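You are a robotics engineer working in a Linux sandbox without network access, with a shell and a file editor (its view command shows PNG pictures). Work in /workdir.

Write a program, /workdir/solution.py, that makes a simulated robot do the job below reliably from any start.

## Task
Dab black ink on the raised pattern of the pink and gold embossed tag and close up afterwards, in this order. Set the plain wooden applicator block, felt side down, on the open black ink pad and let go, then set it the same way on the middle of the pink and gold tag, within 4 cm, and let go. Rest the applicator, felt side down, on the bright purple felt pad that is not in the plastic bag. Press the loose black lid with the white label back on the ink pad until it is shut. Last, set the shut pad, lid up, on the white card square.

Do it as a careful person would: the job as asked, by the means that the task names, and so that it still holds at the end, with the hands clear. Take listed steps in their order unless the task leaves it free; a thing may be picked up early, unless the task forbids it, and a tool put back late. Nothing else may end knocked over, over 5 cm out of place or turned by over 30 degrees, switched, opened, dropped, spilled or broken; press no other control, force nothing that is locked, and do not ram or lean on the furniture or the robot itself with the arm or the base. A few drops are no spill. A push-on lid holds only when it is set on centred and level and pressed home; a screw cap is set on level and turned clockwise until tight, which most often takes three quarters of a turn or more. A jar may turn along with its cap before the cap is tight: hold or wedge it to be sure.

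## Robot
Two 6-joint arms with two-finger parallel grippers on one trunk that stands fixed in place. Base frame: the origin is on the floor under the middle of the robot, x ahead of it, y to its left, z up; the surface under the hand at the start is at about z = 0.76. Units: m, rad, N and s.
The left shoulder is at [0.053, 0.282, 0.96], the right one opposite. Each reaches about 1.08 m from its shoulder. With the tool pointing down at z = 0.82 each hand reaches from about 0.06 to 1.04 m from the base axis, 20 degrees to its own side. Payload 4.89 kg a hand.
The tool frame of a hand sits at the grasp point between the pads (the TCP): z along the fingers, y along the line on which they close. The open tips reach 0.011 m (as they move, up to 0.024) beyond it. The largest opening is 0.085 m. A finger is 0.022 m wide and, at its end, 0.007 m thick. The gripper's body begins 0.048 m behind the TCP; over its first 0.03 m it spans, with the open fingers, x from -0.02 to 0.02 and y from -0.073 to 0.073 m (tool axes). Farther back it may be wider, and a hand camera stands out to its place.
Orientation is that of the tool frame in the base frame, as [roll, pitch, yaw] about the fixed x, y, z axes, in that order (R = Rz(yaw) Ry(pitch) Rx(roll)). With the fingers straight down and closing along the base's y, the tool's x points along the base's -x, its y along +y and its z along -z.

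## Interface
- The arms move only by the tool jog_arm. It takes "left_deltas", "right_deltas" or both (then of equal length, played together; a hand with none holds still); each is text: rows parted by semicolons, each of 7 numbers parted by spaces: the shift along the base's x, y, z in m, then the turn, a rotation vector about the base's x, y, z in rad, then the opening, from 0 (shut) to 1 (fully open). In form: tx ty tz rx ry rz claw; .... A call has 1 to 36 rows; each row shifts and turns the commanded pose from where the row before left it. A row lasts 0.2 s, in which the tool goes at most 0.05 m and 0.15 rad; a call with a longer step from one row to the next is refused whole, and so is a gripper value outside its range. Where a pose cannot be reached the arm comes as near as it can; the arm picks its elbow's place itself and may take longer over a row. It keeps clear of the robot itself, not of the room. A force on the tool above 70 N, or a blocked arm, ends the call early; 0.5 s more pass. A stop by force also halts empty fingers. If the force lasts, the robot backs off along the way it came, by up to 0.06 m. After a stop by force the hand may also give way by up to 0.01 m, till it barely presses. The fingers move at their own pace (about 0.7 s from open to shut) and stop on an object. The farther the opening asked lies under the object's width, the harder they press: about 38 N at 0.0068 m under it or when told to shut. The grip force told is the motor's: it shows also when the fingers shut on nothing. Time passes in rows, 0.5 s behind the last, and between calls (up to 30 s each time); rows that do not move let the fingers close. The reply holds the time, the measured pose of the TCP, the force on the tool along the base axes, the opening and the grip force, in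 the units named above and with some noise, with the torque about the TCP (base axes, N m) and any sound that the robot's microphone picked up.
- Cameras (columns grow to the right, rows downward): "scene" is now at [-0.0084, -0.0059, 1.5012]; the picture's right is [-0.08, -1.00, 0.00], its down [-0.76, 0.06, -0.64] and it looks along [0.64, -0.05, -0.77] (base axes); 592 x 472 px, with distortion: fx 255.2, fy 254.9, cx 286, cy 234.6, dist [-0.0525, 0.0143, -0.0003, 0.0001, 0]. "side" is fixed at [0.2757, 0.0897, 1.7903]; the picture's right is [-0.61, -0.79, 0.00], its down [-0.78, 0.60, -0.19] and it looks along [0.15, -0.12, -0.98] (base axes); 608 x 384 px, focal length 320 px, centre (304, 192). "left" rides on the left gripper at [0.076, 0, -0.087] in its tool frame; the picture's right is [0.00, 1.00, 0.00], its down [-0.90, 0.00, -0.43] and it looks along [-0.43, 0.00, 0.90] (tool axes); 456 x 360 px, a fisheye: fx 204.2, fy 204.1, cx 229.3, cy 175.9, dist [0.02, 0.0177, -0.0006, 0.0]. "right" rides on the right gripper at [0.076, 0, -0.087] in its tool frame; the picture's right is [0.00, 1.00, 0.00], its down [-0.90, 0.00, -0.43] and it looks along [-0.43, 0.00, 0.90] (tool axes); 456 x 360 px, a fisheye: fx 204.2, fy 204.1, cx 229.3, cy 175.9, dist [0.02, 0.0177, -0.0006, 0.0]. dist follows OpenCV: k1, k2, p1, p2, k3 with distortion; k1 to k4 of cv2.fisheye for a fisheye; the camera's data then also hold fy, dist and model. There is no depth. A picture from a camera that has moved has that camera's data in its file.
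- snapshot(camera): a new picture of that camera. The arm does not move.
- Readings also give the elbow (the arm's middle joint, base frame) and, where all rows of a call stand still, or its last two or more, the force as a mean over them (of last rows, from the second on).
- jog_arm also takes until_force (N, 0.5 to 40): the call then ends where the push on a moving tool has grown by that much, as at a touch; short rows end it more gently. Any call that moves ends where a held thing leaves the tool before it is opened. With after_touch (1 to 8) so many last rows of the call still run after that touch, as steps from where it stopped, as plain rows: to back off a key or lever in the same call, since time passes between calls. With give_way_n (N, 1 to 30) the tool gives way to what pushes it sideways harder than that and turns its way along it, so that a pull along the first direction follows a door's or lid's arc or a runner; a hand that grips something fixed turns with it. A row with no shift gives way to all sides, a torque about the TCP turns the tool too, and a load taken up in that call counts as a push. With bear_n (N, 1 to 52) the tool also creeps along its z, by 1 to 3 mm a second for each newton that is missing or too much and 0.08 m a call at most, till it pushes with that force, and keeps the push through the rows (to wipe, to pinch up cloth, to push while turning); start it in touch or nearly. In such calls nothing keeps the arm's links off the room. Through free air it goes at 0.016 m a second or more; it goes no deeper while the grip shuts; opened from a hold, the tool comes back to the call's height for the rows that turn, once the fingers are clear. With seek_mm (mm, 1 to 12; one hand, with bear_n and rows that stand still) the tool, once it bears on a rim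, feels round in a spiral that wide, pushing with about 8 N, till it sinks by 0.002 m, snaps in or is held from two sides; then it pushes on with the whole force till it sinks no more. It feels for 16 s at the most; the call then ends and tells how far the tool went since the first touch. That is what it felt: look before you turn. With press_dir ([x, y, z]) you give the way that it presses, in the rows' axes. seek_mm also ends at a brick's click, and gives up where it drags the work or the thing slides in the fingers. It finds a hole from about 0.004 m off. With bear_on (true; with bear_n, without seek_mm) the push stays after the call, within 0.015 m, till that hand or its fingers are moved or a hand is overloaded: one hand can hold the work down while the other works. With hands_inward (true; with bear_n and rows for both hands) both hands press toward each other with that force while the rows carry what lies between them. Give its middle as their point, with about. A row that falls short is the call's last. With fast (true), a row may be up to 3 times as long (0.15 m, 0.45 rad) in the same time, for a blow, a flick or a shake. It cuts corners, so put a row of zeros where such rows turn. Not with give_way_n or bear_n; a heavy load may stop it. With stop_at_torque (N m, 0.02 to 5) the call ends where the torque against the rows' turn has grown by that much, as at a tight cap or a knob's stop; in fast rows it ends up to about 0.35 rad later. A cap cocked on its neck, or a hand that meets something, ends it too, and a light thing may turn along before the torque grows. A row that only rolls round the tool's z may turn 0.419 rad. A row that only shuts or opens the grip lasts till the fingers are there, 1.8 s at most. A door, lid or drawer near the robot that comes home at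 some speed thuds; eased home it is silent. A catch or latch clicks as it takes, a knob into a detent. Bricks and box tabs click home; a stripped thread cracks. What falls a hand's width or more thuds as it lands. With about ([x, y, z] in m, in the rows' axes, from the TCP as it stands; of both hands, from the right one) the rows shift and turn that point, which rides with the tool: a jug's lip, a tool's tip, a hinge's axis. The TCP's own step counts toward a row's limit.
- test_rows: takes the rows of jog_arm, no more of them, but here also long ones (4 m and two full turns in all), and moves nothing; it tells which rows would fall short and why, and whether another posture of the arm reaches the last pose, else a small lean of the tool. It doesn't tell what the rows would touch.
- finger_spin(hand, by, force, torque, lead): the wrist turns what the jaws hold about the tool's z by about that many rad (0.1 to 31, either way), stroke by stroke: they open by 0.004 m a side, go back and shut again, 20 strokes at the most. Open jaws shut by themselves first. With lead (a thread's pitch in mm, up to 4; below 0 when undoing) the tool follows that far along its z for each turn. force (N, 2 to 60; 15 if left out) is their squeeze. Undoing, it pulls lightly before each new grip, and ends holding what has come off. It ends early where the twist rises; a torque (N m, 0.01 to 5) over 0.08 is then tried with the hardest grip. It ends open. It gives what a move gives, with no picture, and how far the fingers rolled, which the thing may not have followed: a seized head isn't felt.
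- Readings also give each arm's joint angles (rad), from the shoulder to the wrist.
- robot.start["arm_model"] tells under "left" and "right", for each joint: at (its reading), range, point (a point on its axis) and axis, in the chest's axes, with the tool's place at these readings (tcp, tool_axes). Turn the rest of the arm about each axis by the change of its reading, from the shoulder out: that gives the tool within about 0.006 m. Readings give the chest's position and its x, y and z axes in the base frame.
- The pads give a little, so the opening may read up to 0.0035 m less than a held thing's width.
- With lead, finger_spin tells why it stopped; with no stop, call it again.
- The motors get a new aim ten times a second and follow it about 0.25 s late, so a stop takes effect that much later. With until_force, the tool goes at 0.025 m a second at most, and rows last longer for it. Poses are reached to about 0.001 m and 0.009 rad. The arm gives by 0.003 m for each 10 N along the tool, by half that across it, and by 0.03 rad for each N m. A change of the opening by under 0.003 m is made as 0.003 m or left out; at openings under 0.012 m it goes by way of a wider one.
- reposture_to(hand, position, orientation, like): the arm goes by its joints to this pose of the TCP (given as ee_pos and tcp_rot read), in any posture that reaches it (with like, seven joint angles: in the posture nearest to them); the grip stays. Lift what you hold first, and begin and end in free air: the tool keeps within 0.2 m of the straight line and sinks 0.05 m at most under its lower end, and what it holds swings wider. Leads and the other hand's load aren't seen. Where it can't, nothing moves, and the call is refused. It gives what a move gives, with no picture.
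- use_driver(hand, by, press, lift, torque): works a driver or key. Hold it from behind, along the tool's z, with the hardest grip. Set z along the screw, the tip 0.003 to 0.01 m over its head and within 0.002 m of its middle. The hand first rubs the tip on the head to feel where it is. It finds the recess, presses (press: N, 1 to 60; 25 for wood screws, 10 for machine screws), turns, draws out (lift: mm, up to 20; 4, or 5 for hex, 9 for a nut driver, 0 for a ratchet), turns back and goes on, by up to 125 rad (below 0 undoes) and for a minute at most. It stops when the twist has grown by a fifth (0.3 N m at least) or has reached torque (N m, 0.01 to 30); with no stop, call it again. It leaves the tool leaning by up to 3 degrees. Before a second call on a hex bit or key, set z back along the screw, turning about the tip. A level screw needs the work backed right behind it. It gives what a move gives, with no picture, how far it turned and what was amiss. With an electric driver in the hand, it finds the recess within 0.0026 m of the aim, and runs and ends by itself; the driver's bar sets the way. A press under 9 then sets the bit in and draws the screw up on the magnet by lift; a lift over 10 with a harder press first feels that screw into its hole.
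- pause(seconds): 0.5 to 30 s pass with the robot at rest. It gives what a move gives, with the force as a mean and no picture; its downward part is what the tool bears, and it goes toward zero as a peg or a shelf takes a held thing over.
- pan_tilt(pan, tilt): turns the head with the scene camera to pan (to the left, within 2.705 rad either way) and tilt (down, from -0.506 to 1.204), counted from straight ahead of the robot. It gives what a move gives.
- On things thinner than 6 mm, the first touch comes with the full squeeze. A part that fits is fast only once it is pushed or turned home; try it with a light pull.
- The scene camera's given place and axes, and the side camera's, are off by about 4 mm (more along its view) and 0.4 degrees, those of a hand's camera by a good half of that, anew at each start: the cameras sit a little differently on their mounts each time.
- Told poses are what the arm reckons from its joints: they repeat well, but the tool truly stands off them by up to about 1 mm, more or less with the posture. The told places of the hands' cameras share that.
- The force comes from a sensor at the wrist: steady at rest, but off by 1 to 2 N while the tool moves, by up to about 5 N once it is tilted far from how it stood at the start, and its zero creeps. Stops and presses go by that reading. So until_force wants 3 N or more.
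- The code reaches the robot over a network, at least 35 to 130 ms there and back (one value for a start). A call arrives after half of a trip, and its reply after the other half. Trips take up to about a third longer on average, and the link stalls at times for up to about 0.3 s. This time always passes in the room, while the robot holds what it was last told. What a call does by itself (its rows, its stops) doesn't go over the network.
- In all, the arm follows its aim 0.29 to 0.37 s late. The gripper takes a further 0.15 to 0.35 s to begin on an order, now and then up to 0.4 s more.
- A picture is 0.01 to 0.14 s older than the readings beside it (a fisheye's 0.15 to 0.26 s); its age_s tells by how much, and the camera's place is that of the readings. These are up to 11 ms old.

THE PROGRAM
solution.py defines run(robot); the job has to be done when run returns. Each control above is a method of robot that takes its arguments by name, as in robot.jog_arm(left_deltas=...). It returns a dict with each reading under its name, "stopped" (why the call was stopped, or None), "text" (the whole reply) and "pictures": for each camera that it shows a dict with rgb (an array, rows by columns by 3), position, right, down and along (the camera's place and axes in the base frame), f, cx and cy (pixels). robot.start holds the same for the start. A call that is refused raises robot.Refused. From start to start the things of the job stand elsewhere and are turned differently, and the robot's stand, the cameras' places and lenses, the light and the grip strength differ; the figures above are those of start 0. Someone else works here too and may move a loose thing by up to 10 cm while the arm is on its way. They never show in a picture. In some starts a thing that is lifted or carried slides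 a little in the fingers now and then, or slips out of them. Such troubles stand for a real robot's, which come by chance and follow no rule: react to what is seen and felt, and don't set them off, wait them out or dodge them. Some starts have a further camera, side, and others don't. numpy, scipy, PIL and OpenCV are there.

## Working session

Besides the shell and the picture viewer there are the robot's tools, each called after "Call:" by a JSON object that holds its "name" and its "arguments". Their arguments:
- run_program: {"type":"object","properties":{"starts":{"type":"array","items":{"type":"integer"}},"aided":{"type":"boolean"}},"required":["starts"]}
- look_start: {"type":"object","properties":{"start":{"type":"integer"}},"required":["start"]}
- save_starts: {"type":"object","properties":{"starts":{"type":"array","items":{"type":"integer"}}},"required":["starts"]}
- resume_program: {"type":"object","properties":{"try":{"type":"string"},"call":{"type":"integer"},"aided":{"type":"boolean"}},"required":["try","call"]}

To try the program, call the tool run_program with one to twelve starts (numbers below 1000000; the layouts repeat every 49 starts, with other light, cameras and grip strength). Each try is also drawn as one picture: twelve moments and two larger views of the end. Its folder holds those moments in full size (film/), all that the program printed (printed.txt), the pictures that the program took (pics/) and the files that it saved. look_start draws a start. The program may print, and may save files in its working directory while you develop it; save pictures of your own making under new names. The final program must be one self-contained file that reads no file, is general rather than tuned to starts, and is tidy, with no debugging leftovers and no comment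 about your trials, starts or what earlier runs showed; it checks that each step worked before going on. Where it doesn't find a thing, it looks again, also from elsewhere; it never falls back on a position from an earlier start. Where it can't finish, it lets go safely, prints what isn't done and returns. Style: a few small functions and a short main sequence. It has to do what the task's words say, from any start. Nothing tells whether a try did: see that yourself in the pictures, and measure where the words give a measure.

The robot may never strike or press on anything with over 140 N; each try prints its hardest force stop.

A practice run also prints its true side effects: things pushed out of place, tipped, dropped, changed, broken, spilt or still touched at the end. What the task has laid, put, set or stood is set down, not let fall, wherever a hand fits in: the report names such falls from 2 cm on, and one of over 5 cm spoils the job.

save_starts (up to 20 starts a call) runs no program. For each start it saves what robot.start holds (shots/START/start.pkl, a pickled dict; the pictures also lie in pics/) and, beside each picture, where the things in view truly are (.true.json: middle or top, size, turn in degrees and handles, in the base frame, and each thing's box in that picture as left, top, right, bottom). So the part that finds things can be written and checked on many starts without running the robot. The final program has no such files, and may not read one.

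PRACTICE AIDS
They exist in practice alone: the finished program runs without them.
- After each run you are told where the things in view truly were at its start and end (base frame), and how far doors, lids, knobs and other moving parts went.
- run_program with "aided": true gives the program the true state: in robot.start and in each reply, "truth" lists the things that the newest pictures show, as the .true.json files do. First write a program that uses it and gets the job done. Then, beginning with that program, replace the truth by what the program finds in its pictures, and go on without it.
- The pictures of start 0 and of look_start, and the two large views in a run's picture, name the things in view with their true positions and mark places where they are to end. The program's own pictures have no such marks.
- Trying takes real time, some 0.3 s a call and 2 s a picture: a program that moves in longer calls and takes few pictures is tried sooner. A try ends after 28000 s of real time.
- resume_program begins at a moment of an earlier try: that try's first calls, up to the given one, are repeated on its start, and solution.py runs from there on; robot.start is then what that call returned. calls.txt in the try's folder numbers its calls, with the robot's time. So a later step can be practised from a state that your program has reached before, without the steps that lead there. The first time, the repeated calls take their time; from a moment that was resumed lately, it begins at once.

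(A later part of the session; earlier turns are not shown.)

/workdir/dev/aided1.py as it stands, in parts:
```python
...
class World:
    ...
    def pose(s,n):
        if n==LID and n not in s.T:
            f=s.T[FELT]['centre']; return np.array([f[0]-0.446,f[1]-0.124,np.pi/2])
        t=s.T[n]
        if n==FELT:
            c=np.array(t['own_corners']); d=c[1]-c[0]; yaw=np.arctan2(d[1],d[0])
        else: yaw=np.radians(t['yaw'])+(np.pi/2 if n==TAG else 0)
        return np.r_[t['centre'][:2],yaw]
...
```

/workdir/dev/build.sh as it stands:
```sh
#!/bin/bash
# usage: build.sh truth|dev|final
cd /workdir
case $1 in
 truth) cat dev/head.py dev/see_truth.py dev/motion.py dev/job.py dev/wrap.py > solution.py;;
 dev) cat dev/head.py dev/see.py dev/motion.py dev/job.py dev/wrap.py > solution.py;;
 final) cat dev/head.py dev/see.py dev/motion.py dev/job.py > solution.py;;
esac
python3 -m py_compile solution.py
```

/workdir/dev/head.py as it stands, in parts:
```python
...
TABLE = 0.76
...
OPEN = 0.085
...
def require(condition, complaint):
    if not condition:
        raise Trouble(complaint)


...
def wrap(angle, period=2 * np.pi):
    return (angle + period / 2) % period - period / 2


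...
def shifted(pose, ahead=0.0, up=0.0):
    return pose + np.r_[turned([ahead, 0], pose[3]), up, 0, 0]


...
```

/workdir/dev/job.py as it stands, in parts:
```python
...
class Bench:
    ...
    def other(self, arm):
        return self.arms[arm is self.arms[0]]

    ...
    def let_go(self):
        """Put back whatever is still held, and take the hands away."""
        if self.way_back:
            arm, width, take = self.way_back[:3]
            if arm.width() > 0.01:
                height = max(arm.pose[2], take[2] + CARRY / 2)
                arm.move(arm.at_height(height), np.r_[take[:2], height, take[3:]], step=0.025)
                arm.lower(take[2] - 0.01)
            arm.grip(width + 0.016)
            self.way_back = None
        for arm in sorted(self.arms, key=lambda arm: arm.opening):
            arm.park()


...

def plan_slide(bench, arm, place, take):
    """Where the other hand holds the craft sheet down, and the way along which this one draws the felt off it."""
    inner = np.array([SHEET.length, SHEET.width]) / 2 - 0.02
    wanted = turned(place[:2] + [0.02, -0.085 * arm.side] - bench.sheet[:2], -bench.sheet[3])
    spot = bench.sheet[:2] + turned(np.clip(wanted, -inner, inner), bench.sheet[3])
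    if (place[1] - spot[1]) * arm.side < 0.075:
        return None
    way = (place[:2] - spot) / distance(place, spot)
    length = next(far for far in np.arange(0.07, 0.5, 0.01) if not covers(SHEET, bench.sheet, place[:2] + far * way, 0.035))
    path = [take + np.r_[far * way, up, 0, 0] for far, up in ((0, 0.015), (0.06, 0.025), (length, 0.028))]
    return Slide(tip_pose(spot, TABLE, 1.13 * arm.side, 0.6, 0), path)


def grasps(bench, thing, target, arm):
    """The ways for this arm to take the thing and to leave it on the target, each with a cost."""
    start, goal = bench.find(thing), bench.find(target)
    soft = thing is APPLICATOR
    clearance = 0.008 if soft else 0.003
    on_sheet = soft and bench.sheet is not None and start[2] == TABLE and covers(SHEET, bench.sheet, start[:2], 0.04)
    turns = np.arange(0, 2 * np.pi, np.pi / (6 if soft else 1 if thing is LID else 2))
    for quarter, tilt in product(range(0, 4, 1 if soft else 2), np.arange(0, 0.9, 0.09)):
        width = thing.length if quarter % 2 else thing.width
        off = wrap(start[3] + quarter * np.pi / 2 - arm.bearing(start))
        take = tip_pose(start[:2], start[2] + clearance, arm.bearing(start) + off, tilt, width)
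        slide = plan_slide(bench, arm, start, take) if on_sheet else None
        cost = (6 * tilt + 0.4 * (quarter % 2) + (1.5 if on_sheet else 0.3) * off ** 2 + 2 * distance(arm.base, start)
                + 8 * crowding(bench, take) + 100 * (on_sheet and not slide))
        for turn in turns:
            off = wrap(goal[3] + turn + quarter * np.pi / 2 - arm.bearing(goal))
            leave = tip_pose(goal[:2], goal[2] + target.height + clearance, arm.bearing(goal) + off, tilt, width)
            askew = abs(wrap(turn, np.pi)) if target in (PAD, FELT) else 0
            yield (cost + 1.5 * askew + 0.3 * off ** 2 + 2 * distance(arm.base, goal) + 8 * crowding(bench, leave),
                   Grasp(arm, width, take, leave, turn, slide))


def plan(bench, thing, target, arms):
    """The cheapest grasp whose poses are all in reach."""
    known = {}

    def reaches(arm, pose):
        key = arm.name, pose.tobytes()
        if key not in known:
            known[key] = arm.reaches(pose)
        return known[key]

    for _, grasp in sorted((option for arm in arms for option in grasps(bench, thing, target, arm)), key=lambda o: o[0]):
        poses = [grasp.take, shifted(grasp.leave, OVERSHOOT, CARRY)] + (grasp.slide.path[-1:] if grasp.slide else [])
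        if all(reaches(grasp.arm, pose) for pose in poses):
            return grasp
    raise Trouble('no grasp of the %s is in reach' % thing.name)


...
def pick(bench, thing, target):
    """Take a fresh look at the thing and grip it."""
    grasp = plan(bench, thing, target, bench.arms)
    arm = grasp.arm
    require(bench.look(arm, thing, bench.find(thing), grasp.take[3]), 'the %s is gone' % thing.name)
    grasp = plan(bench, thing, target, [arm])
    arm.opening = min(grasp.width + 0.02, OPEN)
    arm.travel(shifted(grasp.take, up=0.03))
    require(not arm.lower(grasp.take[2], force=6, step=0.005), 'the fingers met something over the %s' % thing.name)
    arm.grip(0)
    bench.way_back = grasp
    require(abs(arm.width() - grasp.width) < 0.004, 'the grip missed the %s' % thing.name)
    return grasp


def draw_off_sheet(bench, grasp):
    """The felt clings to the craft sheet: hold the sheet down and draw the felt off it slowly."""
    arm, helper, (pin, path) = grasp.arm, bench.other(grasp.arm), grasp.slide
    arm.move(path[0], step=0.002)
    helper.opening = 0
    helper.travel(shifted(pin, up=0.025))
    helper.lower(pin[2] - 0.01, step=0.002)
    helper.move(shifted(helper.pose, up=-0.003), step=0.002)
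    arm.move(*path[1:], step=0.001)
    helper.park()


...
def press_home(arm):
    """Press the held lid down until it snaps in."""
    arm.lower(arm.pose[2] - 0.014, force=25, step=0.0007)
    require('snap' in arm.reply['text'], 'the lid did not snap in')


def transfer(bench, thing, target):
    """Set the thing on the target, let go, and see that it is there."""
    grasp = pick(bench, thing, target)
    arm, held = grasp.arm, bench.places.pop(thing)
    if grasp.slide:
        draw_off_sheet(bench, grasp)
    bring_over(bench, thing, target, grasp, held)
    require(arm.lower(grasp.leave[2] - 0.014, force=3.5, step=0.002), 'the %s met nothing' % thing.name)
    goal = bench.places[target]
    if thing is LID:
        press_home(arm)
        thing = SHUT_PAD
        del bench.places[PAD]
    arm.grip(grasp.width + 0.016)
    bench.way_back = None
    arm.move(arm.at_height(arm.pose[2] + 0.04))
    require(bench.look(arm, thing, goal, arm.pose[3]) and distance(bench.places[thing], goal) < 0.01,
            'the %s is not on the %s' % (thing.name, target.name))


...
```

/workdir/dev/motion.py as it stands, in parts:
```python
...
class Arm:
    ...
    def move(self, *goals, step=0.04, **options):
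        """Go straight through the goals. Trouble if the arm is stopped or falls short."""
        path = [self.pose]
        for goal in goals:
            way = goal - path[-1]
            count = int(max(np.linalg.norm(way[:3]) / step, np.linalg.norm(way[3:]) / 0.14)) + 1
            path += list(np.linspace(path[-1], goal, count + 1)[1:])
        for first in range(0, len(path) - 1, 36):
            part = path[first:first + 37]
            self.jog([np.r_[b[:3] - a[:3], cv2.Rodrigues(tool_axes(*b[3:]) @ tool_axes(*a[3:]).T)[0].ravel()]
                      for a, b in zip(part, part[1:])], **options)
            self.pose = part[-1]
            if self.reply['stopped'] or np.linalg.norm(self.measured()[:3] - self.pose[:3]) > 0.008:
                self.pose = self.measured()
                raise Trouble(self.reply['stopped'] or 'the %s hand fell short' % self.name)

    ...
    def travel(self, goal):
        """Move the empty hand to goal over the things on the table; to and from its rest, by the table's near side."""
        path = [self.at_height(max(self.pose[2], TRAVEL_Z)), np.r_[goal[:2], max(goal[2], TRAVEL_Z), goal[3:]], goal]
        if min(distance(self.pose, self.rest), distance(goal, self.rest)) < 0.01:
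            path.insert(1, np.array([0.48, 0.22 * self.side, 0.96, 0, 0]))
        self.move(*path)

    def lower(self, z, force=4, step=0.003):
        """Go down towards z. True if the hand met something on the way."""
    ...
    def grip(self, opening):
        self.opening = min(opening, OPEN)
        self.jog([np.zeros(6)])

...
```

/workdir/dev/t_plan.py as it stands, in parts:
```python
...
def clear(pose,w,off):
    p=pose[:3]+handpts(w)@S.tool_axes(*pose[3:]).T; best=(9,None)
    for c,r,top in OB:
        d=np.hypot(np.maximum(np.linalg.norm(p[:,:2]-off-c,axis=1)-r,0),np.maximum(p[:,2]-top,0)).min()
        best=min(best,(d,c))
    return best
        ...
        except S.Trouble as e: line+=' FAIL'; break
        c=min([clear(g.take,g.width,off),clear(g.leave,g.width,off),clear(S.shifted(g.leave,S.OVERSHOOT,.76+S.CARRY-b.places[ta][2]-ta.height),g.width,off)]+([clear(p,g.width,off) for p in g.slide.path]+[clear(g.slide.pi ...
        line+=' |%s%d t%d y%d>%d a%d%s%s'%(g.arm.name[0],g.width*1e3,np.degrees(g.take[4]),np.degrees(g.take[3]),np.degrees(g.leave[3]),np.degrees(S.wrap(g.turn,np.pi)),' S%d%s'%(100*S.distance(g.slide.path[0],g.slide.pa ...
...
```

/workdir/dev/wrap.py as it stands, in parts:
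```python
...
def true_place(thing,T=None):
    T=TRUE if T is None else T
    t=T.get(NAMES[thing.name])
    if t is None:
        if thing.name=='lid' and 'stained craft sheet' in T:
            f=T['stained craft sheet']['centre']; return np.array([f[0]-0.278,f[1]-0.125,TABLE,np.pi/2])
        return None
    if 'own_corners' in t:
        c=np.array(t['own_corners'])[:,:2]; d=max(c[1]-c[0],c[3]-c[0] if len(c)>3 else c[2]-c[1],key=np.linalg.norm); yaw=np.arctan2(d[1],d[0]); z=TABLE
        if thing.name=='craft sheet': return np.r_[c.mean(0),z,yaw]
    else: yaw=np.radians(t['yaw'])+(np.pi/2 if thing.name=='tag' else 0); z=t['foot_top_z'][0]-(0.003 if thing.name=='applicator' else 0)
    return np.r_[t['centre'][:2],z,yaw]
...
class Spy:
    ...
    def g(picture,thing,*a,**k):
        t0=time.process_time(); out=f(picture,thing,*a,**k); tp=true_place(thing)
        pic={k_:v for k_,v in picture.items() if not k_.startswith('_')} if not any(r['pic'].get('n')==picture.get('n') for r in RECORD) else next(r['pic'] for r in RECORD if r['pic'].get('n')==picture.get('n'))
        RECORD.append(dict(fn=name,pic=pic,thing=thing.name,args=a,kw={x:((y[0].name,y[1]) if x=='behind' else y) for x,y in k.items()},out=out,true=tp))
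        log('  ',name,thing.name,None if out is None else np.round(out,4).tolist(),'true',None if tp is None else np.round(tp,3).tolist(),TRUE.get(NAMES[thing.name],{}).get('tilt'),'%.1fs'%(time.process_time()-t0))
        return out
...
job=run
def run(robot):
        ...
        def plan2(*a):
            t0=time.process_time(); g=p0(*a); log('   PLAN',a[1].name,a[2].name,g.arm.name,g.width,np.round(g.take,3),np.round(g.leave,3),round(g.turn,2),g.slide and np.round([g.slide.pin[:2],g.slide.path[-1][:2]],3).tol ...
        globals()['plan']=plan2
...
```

View /workdir/dev/v.png

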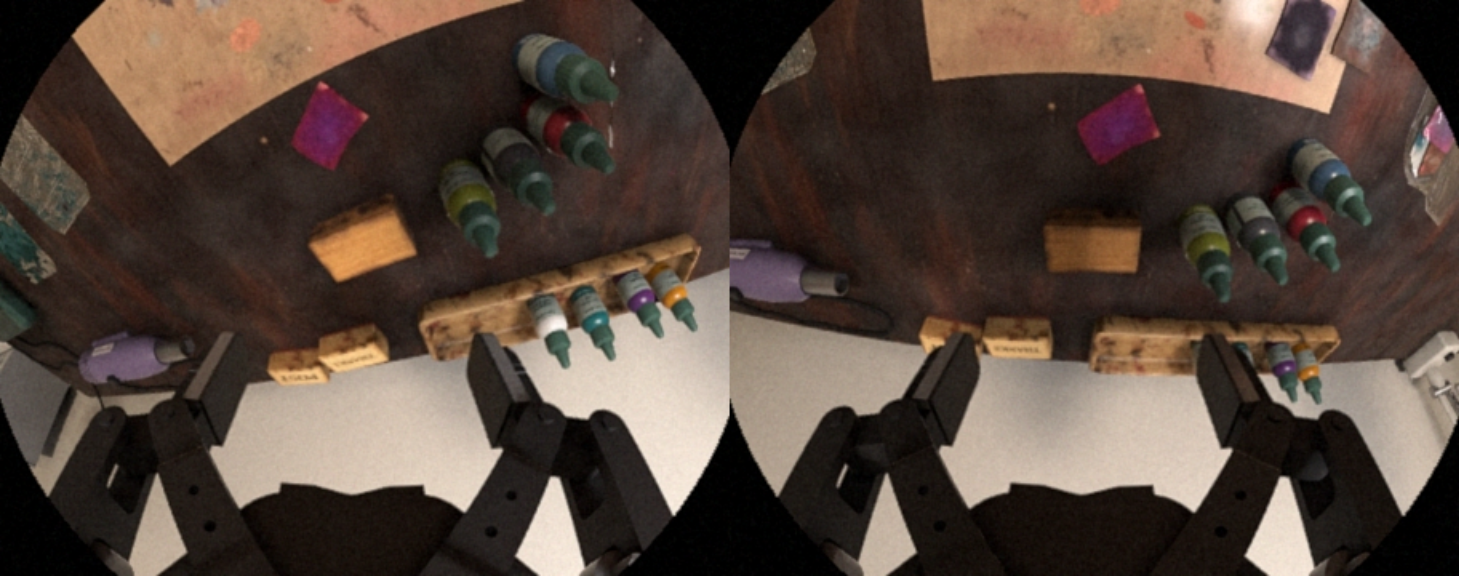

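```bash
cd /workdir; sed -n 163,190p runs/020_start58/log.txt | grep -v MOVED | cut -c1-200; sed -n 86,90p runs/020_start58/calls.txt | cut -c1-400; grep -h "MOVED stained\|PLAN applicator ink" runs/020_start5[14]/log.txt | cut -c1-200
```

```text
90 pan_tilt {'pan': -0.0, 'tilt': 0.85}
91 snapshot {'camera': 'scene'}
   candidates craft sheet [[0.7565, 0.1552, 0.76, -0.4765]] true [0.757, 0.155, 0.76, -0.476] None 0.0s
   candidates lid [[0.47, 0.0, 0.76, -1.5708]] true [0.47, 0.0, 0.76, -1.571] 0 0.0s
92 r 18  t 245.4 [0.4833, 0.0141, 0.8809] [45.8 -0.2] [0.1, -0.5, 0.4] 0.0853
93 snapshot {'camera': 'right'}
   recognise lid [0.47, 0.0, 0.76, -1.5708] true [0.47, 0.0, 0.76, -1.571] 0 0.0s
   PLAN lid ink pad right 0.066 [0.47  0.    0.78  1.571 0.   ] [ 0.579 -0.338  0.796 -0.436  0.   ] 3.14 None 0.0s
94 r 8  t 247.8 [0.4697, 0.0195, 0.8807] [90.1 -0.2] [0.9, -0.4, 0.8] 0.0853
95 snapshot {'camera': 'right'}
   recognise lid [0.47, 0.0, 0.76, -1.5708] true [0.47, 0.0, 0.76, -1.571] 0 0.0s
   PLAN lid ink pad right 0.066 [0.47  0.    0.78  1.571 0.   ] [ 0.579 -0.338  0.796 -0.436  0.   ] 3.14 None 0.0s
96 r 4  t 249.4 [0.47, -0.0012, 0.8116] [90.  0.] [-0.4, 0.1, -0.1] 0.0853
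97 r 7 6 t 251.5 [0.4697, -0.0012, 0.7815] [90.  0.] [-0.2, 0.0, 0.9] 0.0853
98 r 1  t 253.4 [0.4696, -0.0012, 0.7814] [90.  0.] [0.0, 0.1, 0.7] 0.0659
99 r 17  t 257.5 [0.6018, -0.3491, 0.8161] [-24.9   0.1] [-0.7, 0.5, 0.2] 0.0659
100 snapshot {'camera': 'right'}
   confirm lid [0.603, -0.35, 0.795, -3.5779] true [0.603, -0.35, 0.794, 2.705] 0 0.0s
   confirm ink pad [0.579, -0.338, 0.76, -0.4363] true [0.579, -0.338, 0.76, -0.436] 0 0.0s
101 r 2  t 258.7 [0.5782, -0.337, 0.8165] [-24.8   0.1] [0.1, -0.1, -0.3] 0.0659
102 r 17 3.5 t 262.4 [0.5782, -0.3373, 0.7909] [-24.8   0.1] [-0.2, -0.3, 1.3] 0.0659 stopped in row 16 (right hand): the force on the tool changed by as much as was asked; the commanded pose now lies
103 r 21 25 t 267.3 [0.5789, -0.3371, 0.7839] [-24.8   0.4] [-1.8, -0.3, 19.9] 0.0659 heard: snap
104 r 1  t 269.4 [0.5788, -0.3371, 0.7841] [-24.8   0.4] [-0.2, -0.5, 0.6] 0.0824
105 r 2  t 270.5 [0.5777, -0.3373, 0.8161] [-24.8   0.4] [0.0, 0.1, -0.2] 0.0824
106 r 4  t 272.0 [0.5972, -0.3465, 0.8797] [-24.8  -0.1] [-0.9, 0.0, 0.0] 0.0853
86 232.3 s jog_arm
87 232.3 s snapshot
88 234.7 s jog_arm
89 240.0 s jog_arm
90 241.0 s pan_tilt
   PLAN applicator ink pad left 0.056 [ 0.702  0.139  0.788 -0.209  0.   ] [ 0.613 -0.16   0.804 -0.89   0.   ] 3.14 [[0.718, 0.046], [0.67, 0.275]] 0.1s
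   PLAN applicator ink pad left 0.056 [ 0.702  0.139  0.788 -0.209  0.   ] [ 0.613 -0.16   0.804 -0.89   0.   ] 3.14 [[0.718, 0.046], [0.67, 0.275]] 0.0s
   MOVED stained craft sheet [0.698, 0.125, 0.761] None -> [0.698, 0.125, 0.767] None None 0.779
   MOVED stained craft sheet [0.698, 0.125, 0.767] None -> [0.699, 0.123, 0.771] None None 0.791
   MOVED stained craft sheet [0.699, 0.123, 0.771] None -> [0.698, 0.126, 0.76] None None 0.763
   PLAN applicator ink pad left 0.036 [ 0.69   0.15   0.791 -0.367  0.   ] [ 0.7   -0.175  0.807 -0.75   0.   ] 3.14 [[0.706, 0.057], [0.663, 0.267]] 0.1s
   PLAN applicator ink pad left 0.036 [ 0.69   0.15   0.791 -0.367  0.   ] [ 0.7   -0.175  0.807 -0.75   0.   ] 3.14 [[0.706, 0.057], [0.663, 0.267]] 0.0s
   MOVED stained craft sheet [0.798, 0.125, 0.76] None -> [0.797, 0.125, 0.765] None None 0.779
   MOVED stained craft sheet [0.796, 0.126, 0.765] None -> [0.797, 0.125, 0.76] None None 0.761
```

```bash
cd /workdir; grep "^[0-9]* r " runs/020_start58/log.txt | sed -n 4,32p | cut -c1-230
```

```text
27 r 16  t 70.9 [0.5988, -0.3352, 0.8798] [ 8.9 -0.1] [0.1, 0.0, 0.3] 0.0853
29 r 15  t 74.8 [0.8035, 0.14, 0.8798] [34.8  6.6] [0.0, -0.5, 0.4] 0.0853
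31 r 4  t 76.8 [0.7988, 0.1355, 0.8187] [34.8  5.3] [0.8, -0.5, 0.7] 0.0764
32 r 7 6 t 78.9 [0.799, 0.135, 0.789] [34.8  5.3] [0.2, -0.2, 0.9] 0.0759
33 r 1  t 80.9 [0.7991, 0.1354, 0.7881] [34.8  5.3] [-0.3, -0.2, 0.3] 0.0559
34 r 8  t 83.2 [0.7989, 0.1359, 0.8038] [34.8  5.3] [0.3, 0.3, -0.5] 0.0559
38 r 36  t 102.1 [0.7916, 0.1002, 0.811] [34.7  5.3] [0.3, -0.2, 0.0] 0.0559
39 r 36  t 110.0 [0.7843, 0.0641, 0.8161] [34.7  5.3] [-0.1, 0.3, 0.0] 0.0559
40 r 36  t 117.9 [0.7771, 0.0274, 0.8157] [34.8  5.3] [0.5, 0.3, 0.0] 0.0559
41 r 36  t 125.8 [0.7699, -0.0085, 0.816] [34.8  5.3] [0.1, 0.2, 0.3] 0.0559
42 r 18  t 130.1 [0.7662, -0.0264, 0.816] [34.7  5.3] [-0.1, -0.1, 0.1] 0.0559
44 r 15  t 139.1 [0.5925, -0.3212, 0.8229] [64.7  5.4] [0.1, -0.2, -0.6] 0.0559
46 r 2  t 140.2 [0.5776, -0.3387, 0.8227] [64.7  5.4] [-0.1, 0.2, 0.0] 0.0559
47 r 17 3.5 t 142.7 [0.578, -0.3388, 0.8085] [64.7  5.3] [0.0, -0.2, 1.1] 0.0559 stopped in row 10 (right hand): the force on the tool changed by as much as was asked; the commanded pose now lies on the row's li
48 r 1  t 144.0 [0.578, -0.3388, 0.8085] [64.7  5.3] [-0.3, -0.2, 0.6] 0.0721
49 r 2  t 145.1 [0.5777, -0.3387, 0.8483] [64.7  5.3] [-0.3, -0.4, -0.1] 0.0721
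50 r 3  t 146.4 [0.5911, -0.3252, 0.8799] [64.7  0.2] [-0.5, -0.4, 0.0] 0.0853
52 r 20  t 151.2 [0.3642, -0.5244, 0.9997] [-0.4  0.1] [0.0, 0.4, 0.6] 0.0853
56 r 16  t 163.4 [0.6014, -0.3515, 0.8803] [-25.1   0.2] [-0.5, -0.1, 0.2] 0.0853
58 r 4  t 165.7 [0.5829, -0.3435, 0.8375] [-25.1   0.2] [0.1, -0.2, 0.2] 0.0559
59 r 7 6 t 167.8 [0.5826, -0.3436, 0.8081] [-25.1   0.2] [0.1, 0.1, 0.0] 0.0559
60 r 1  t 169.9 [0.5826, -0.3436, 0.808] [-25.1   0.2] [0.5, -0.1, 0.6] 0.0359
61 r 30  t 176.6 [0.4462, 0.3439, 0.8261] [53.6  0.2] [-0.2, -0.1, -0.3] 0.0359
63 r 1  t 177.6 [0.4306, 0.3343, 0.8268] [53.6 -0. ] [0.0, -0.4, -0.4] 0.0359
64 r 25 3.5 t 182.2 [0.4304, 0.3343, 0.7925] [53.6 -0. ] [0.3, -0.3, 1.1] 0.0359 stopped in row 20 (right hand): the force on the tool changed by as much as was asked; the commanded pose now lies on the row's li
65 r 1  t 183.5 [0.4304, 0.3343, 0.7925] [53.6 -0. ] [0.4, 0.1, 0.4] 0.0521
66 r 2  t 184.6 [0.4304, 0.3343, 0.8325] [53.6 -0. ] [0.0, -0.1, -0.5] 0.0521
67 r 4  t 186.1 [0.4436, 0.3402, 0.8803] [53.6 -0. ] [-0.2, -0.2, 0.3] 0.0853
69 r 26  t 192.1 [0.3656, -0.5246, 0.9994] [-0.2  0.2] [0.2, 0.2, 0.1] 0.0853
```

```bash
cd /workdir; python3 - <<'E'
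s=open('dev/motion.py').read()
s=s.replace("""        for first in range(0, len(path) - 1, 36):
""","""        path = np.round(path, 4)   # as the robot rounds its rows
        for first in range(0, len(path) - 1, 36):
""").replace("'%.6f'","'%.4f'")
open('dev/motion.py','w').write(s)
s=open('dev/job.py').read()
s=s.replace("""def plan_slide(bench, arm, place, take):""","""def plan_slide(bench, arm, place):""")
s=s.replace("""    path = [take + np.r_[far * way, up, 0, 0] for far, up in ((0, 0.015), (0.06, 0.025), (length, 0.028))]
""","""    path = np.array([np.r_[far * way, up, 0, 0] for far, up in ((0, 0.015), (0.06, 0.025), (length, 0.028))])
""")
s=s.replace("""        slide = plan_slide(bench, arm, start, take) if on_sheet else None
""","")
s=s.replace("""    turns = np.arange(0, 2""","""    slide = plan_slide(bench, arm, start) if on_sheet else None
    turns = np.arange(0, 2""")
s=s.replace("(grasp.slide.path[-1:] if grasp.slide else [])","([grasp.take + grasp.slide.path[-1]] if grasp.slide else [])")
s=s.replace("""    arm.opening = min(grasp.width + 0.02, OPEN)
    arm.travel(shifted(grasp.take, up=0.03))
    require(not arm.lower(grasp.take[2], force=6, step=0.005), 'the fingers met something over the %s' % thing.name)
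    arm.grip(0)
    bench.way_back = grasp
""","""    arm.opening = grasp.width + 0.014
    arm.travel(shifted(grasp.take, up=0.03))
    if arm.lower(grasp.take[2], force=5, step=0.005):
        require(arm.pose[2] - grasp.take[2] < thing.height - 0.016, 'the hand met something over the %s' % thing.name)
        arm.move(shifted(arm.pose, up=0.002))
    arm.grip(0)
    grasp = bench.way_back = grasp._replace(take=arm.pose)
""")
s=s.replace("""    arm, helper, (pin, path) = grasp.arm, bench.other(grasp.arm), grasp.slide
""","""    arm, helper = grasp.arm, bench.other(grasp.arm)
    pin, path = grasp.slide.pin, grasp.take + grasp.slide.path
""")
s=s.replace("arm.pose[2] - 0.014, force=25","arm.pose[2] - 0.02, force=25")
s=s.replace("grasp.width + 0.016","grasp.width + 0.014").replace("width + 0.016","width + 0.014")
open('dev/job.py','w').write(s)
s=open('dev/wrap.py').read()
s=s.replace("""        if thing.name=='lid' and 'stained craft sheet' in T:
            f=T['stained craft sheet']['centre']; return np.array([f[0]-0.278,f[1]-0.125,TABLE,np.pi/2])
""","""        REF={'fluted lid':(0.621,0.339),'foil tape roll':(0.706,0.397),'press lever':(0.818,-0.385),'upper die':(0.762,-0.385),'purple felt pad':(0.866,0.124),'stained craft sheet':(0.698,0.125)}
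        n=next((n for n in REF if n in T),None)
        if n and thing.name in('lid','craft sheet'):
            off=np.round((np.array(T[n]['centre'][:2])-REF[n])/0.05)*0.05
            return np.r_[off+(0.42,0),TABLE,np.pi/2] if thing.name=='lid' else np.r_[off+(0.698,0.125),TABLE,0.064]
""")
s=s.replace("g.slide.path[-1][:2]]","g.take[:2]+g.slide.path[-1][:2]]")
open('dev/wrap.py','w').write(s)
s=open('dev/t_plan.py').read()
s=s.replace("[clear(p,g.width,off) for p in g.slide.path]","[clear(g.take+p,g.width,off) for p in g.slide.path]")
open('dev/t_plan.py','w').write(s)
E
dev/build.sh truth; CL=0 python3 dev/t_plan.py 2 30
```

```text
 2 |l56 t0 y-12>-51 a0 S13 |r36 t0 y38>57 a-60 |l36 t0 y-122>-48 a0 C13@0.92 |r66 t0 y89>38 a0 |r66 t0 y38>7 a0 0
30 |l56 t20 y5>28 a0 C0@0.92 |l36 t0 y-60>-8 a-90 |l36 t10 y-8>-48 a0 C10@0.91 |r66 t0 y89>-61 a0 |r66 t0 y-61>66 a-90 1
```

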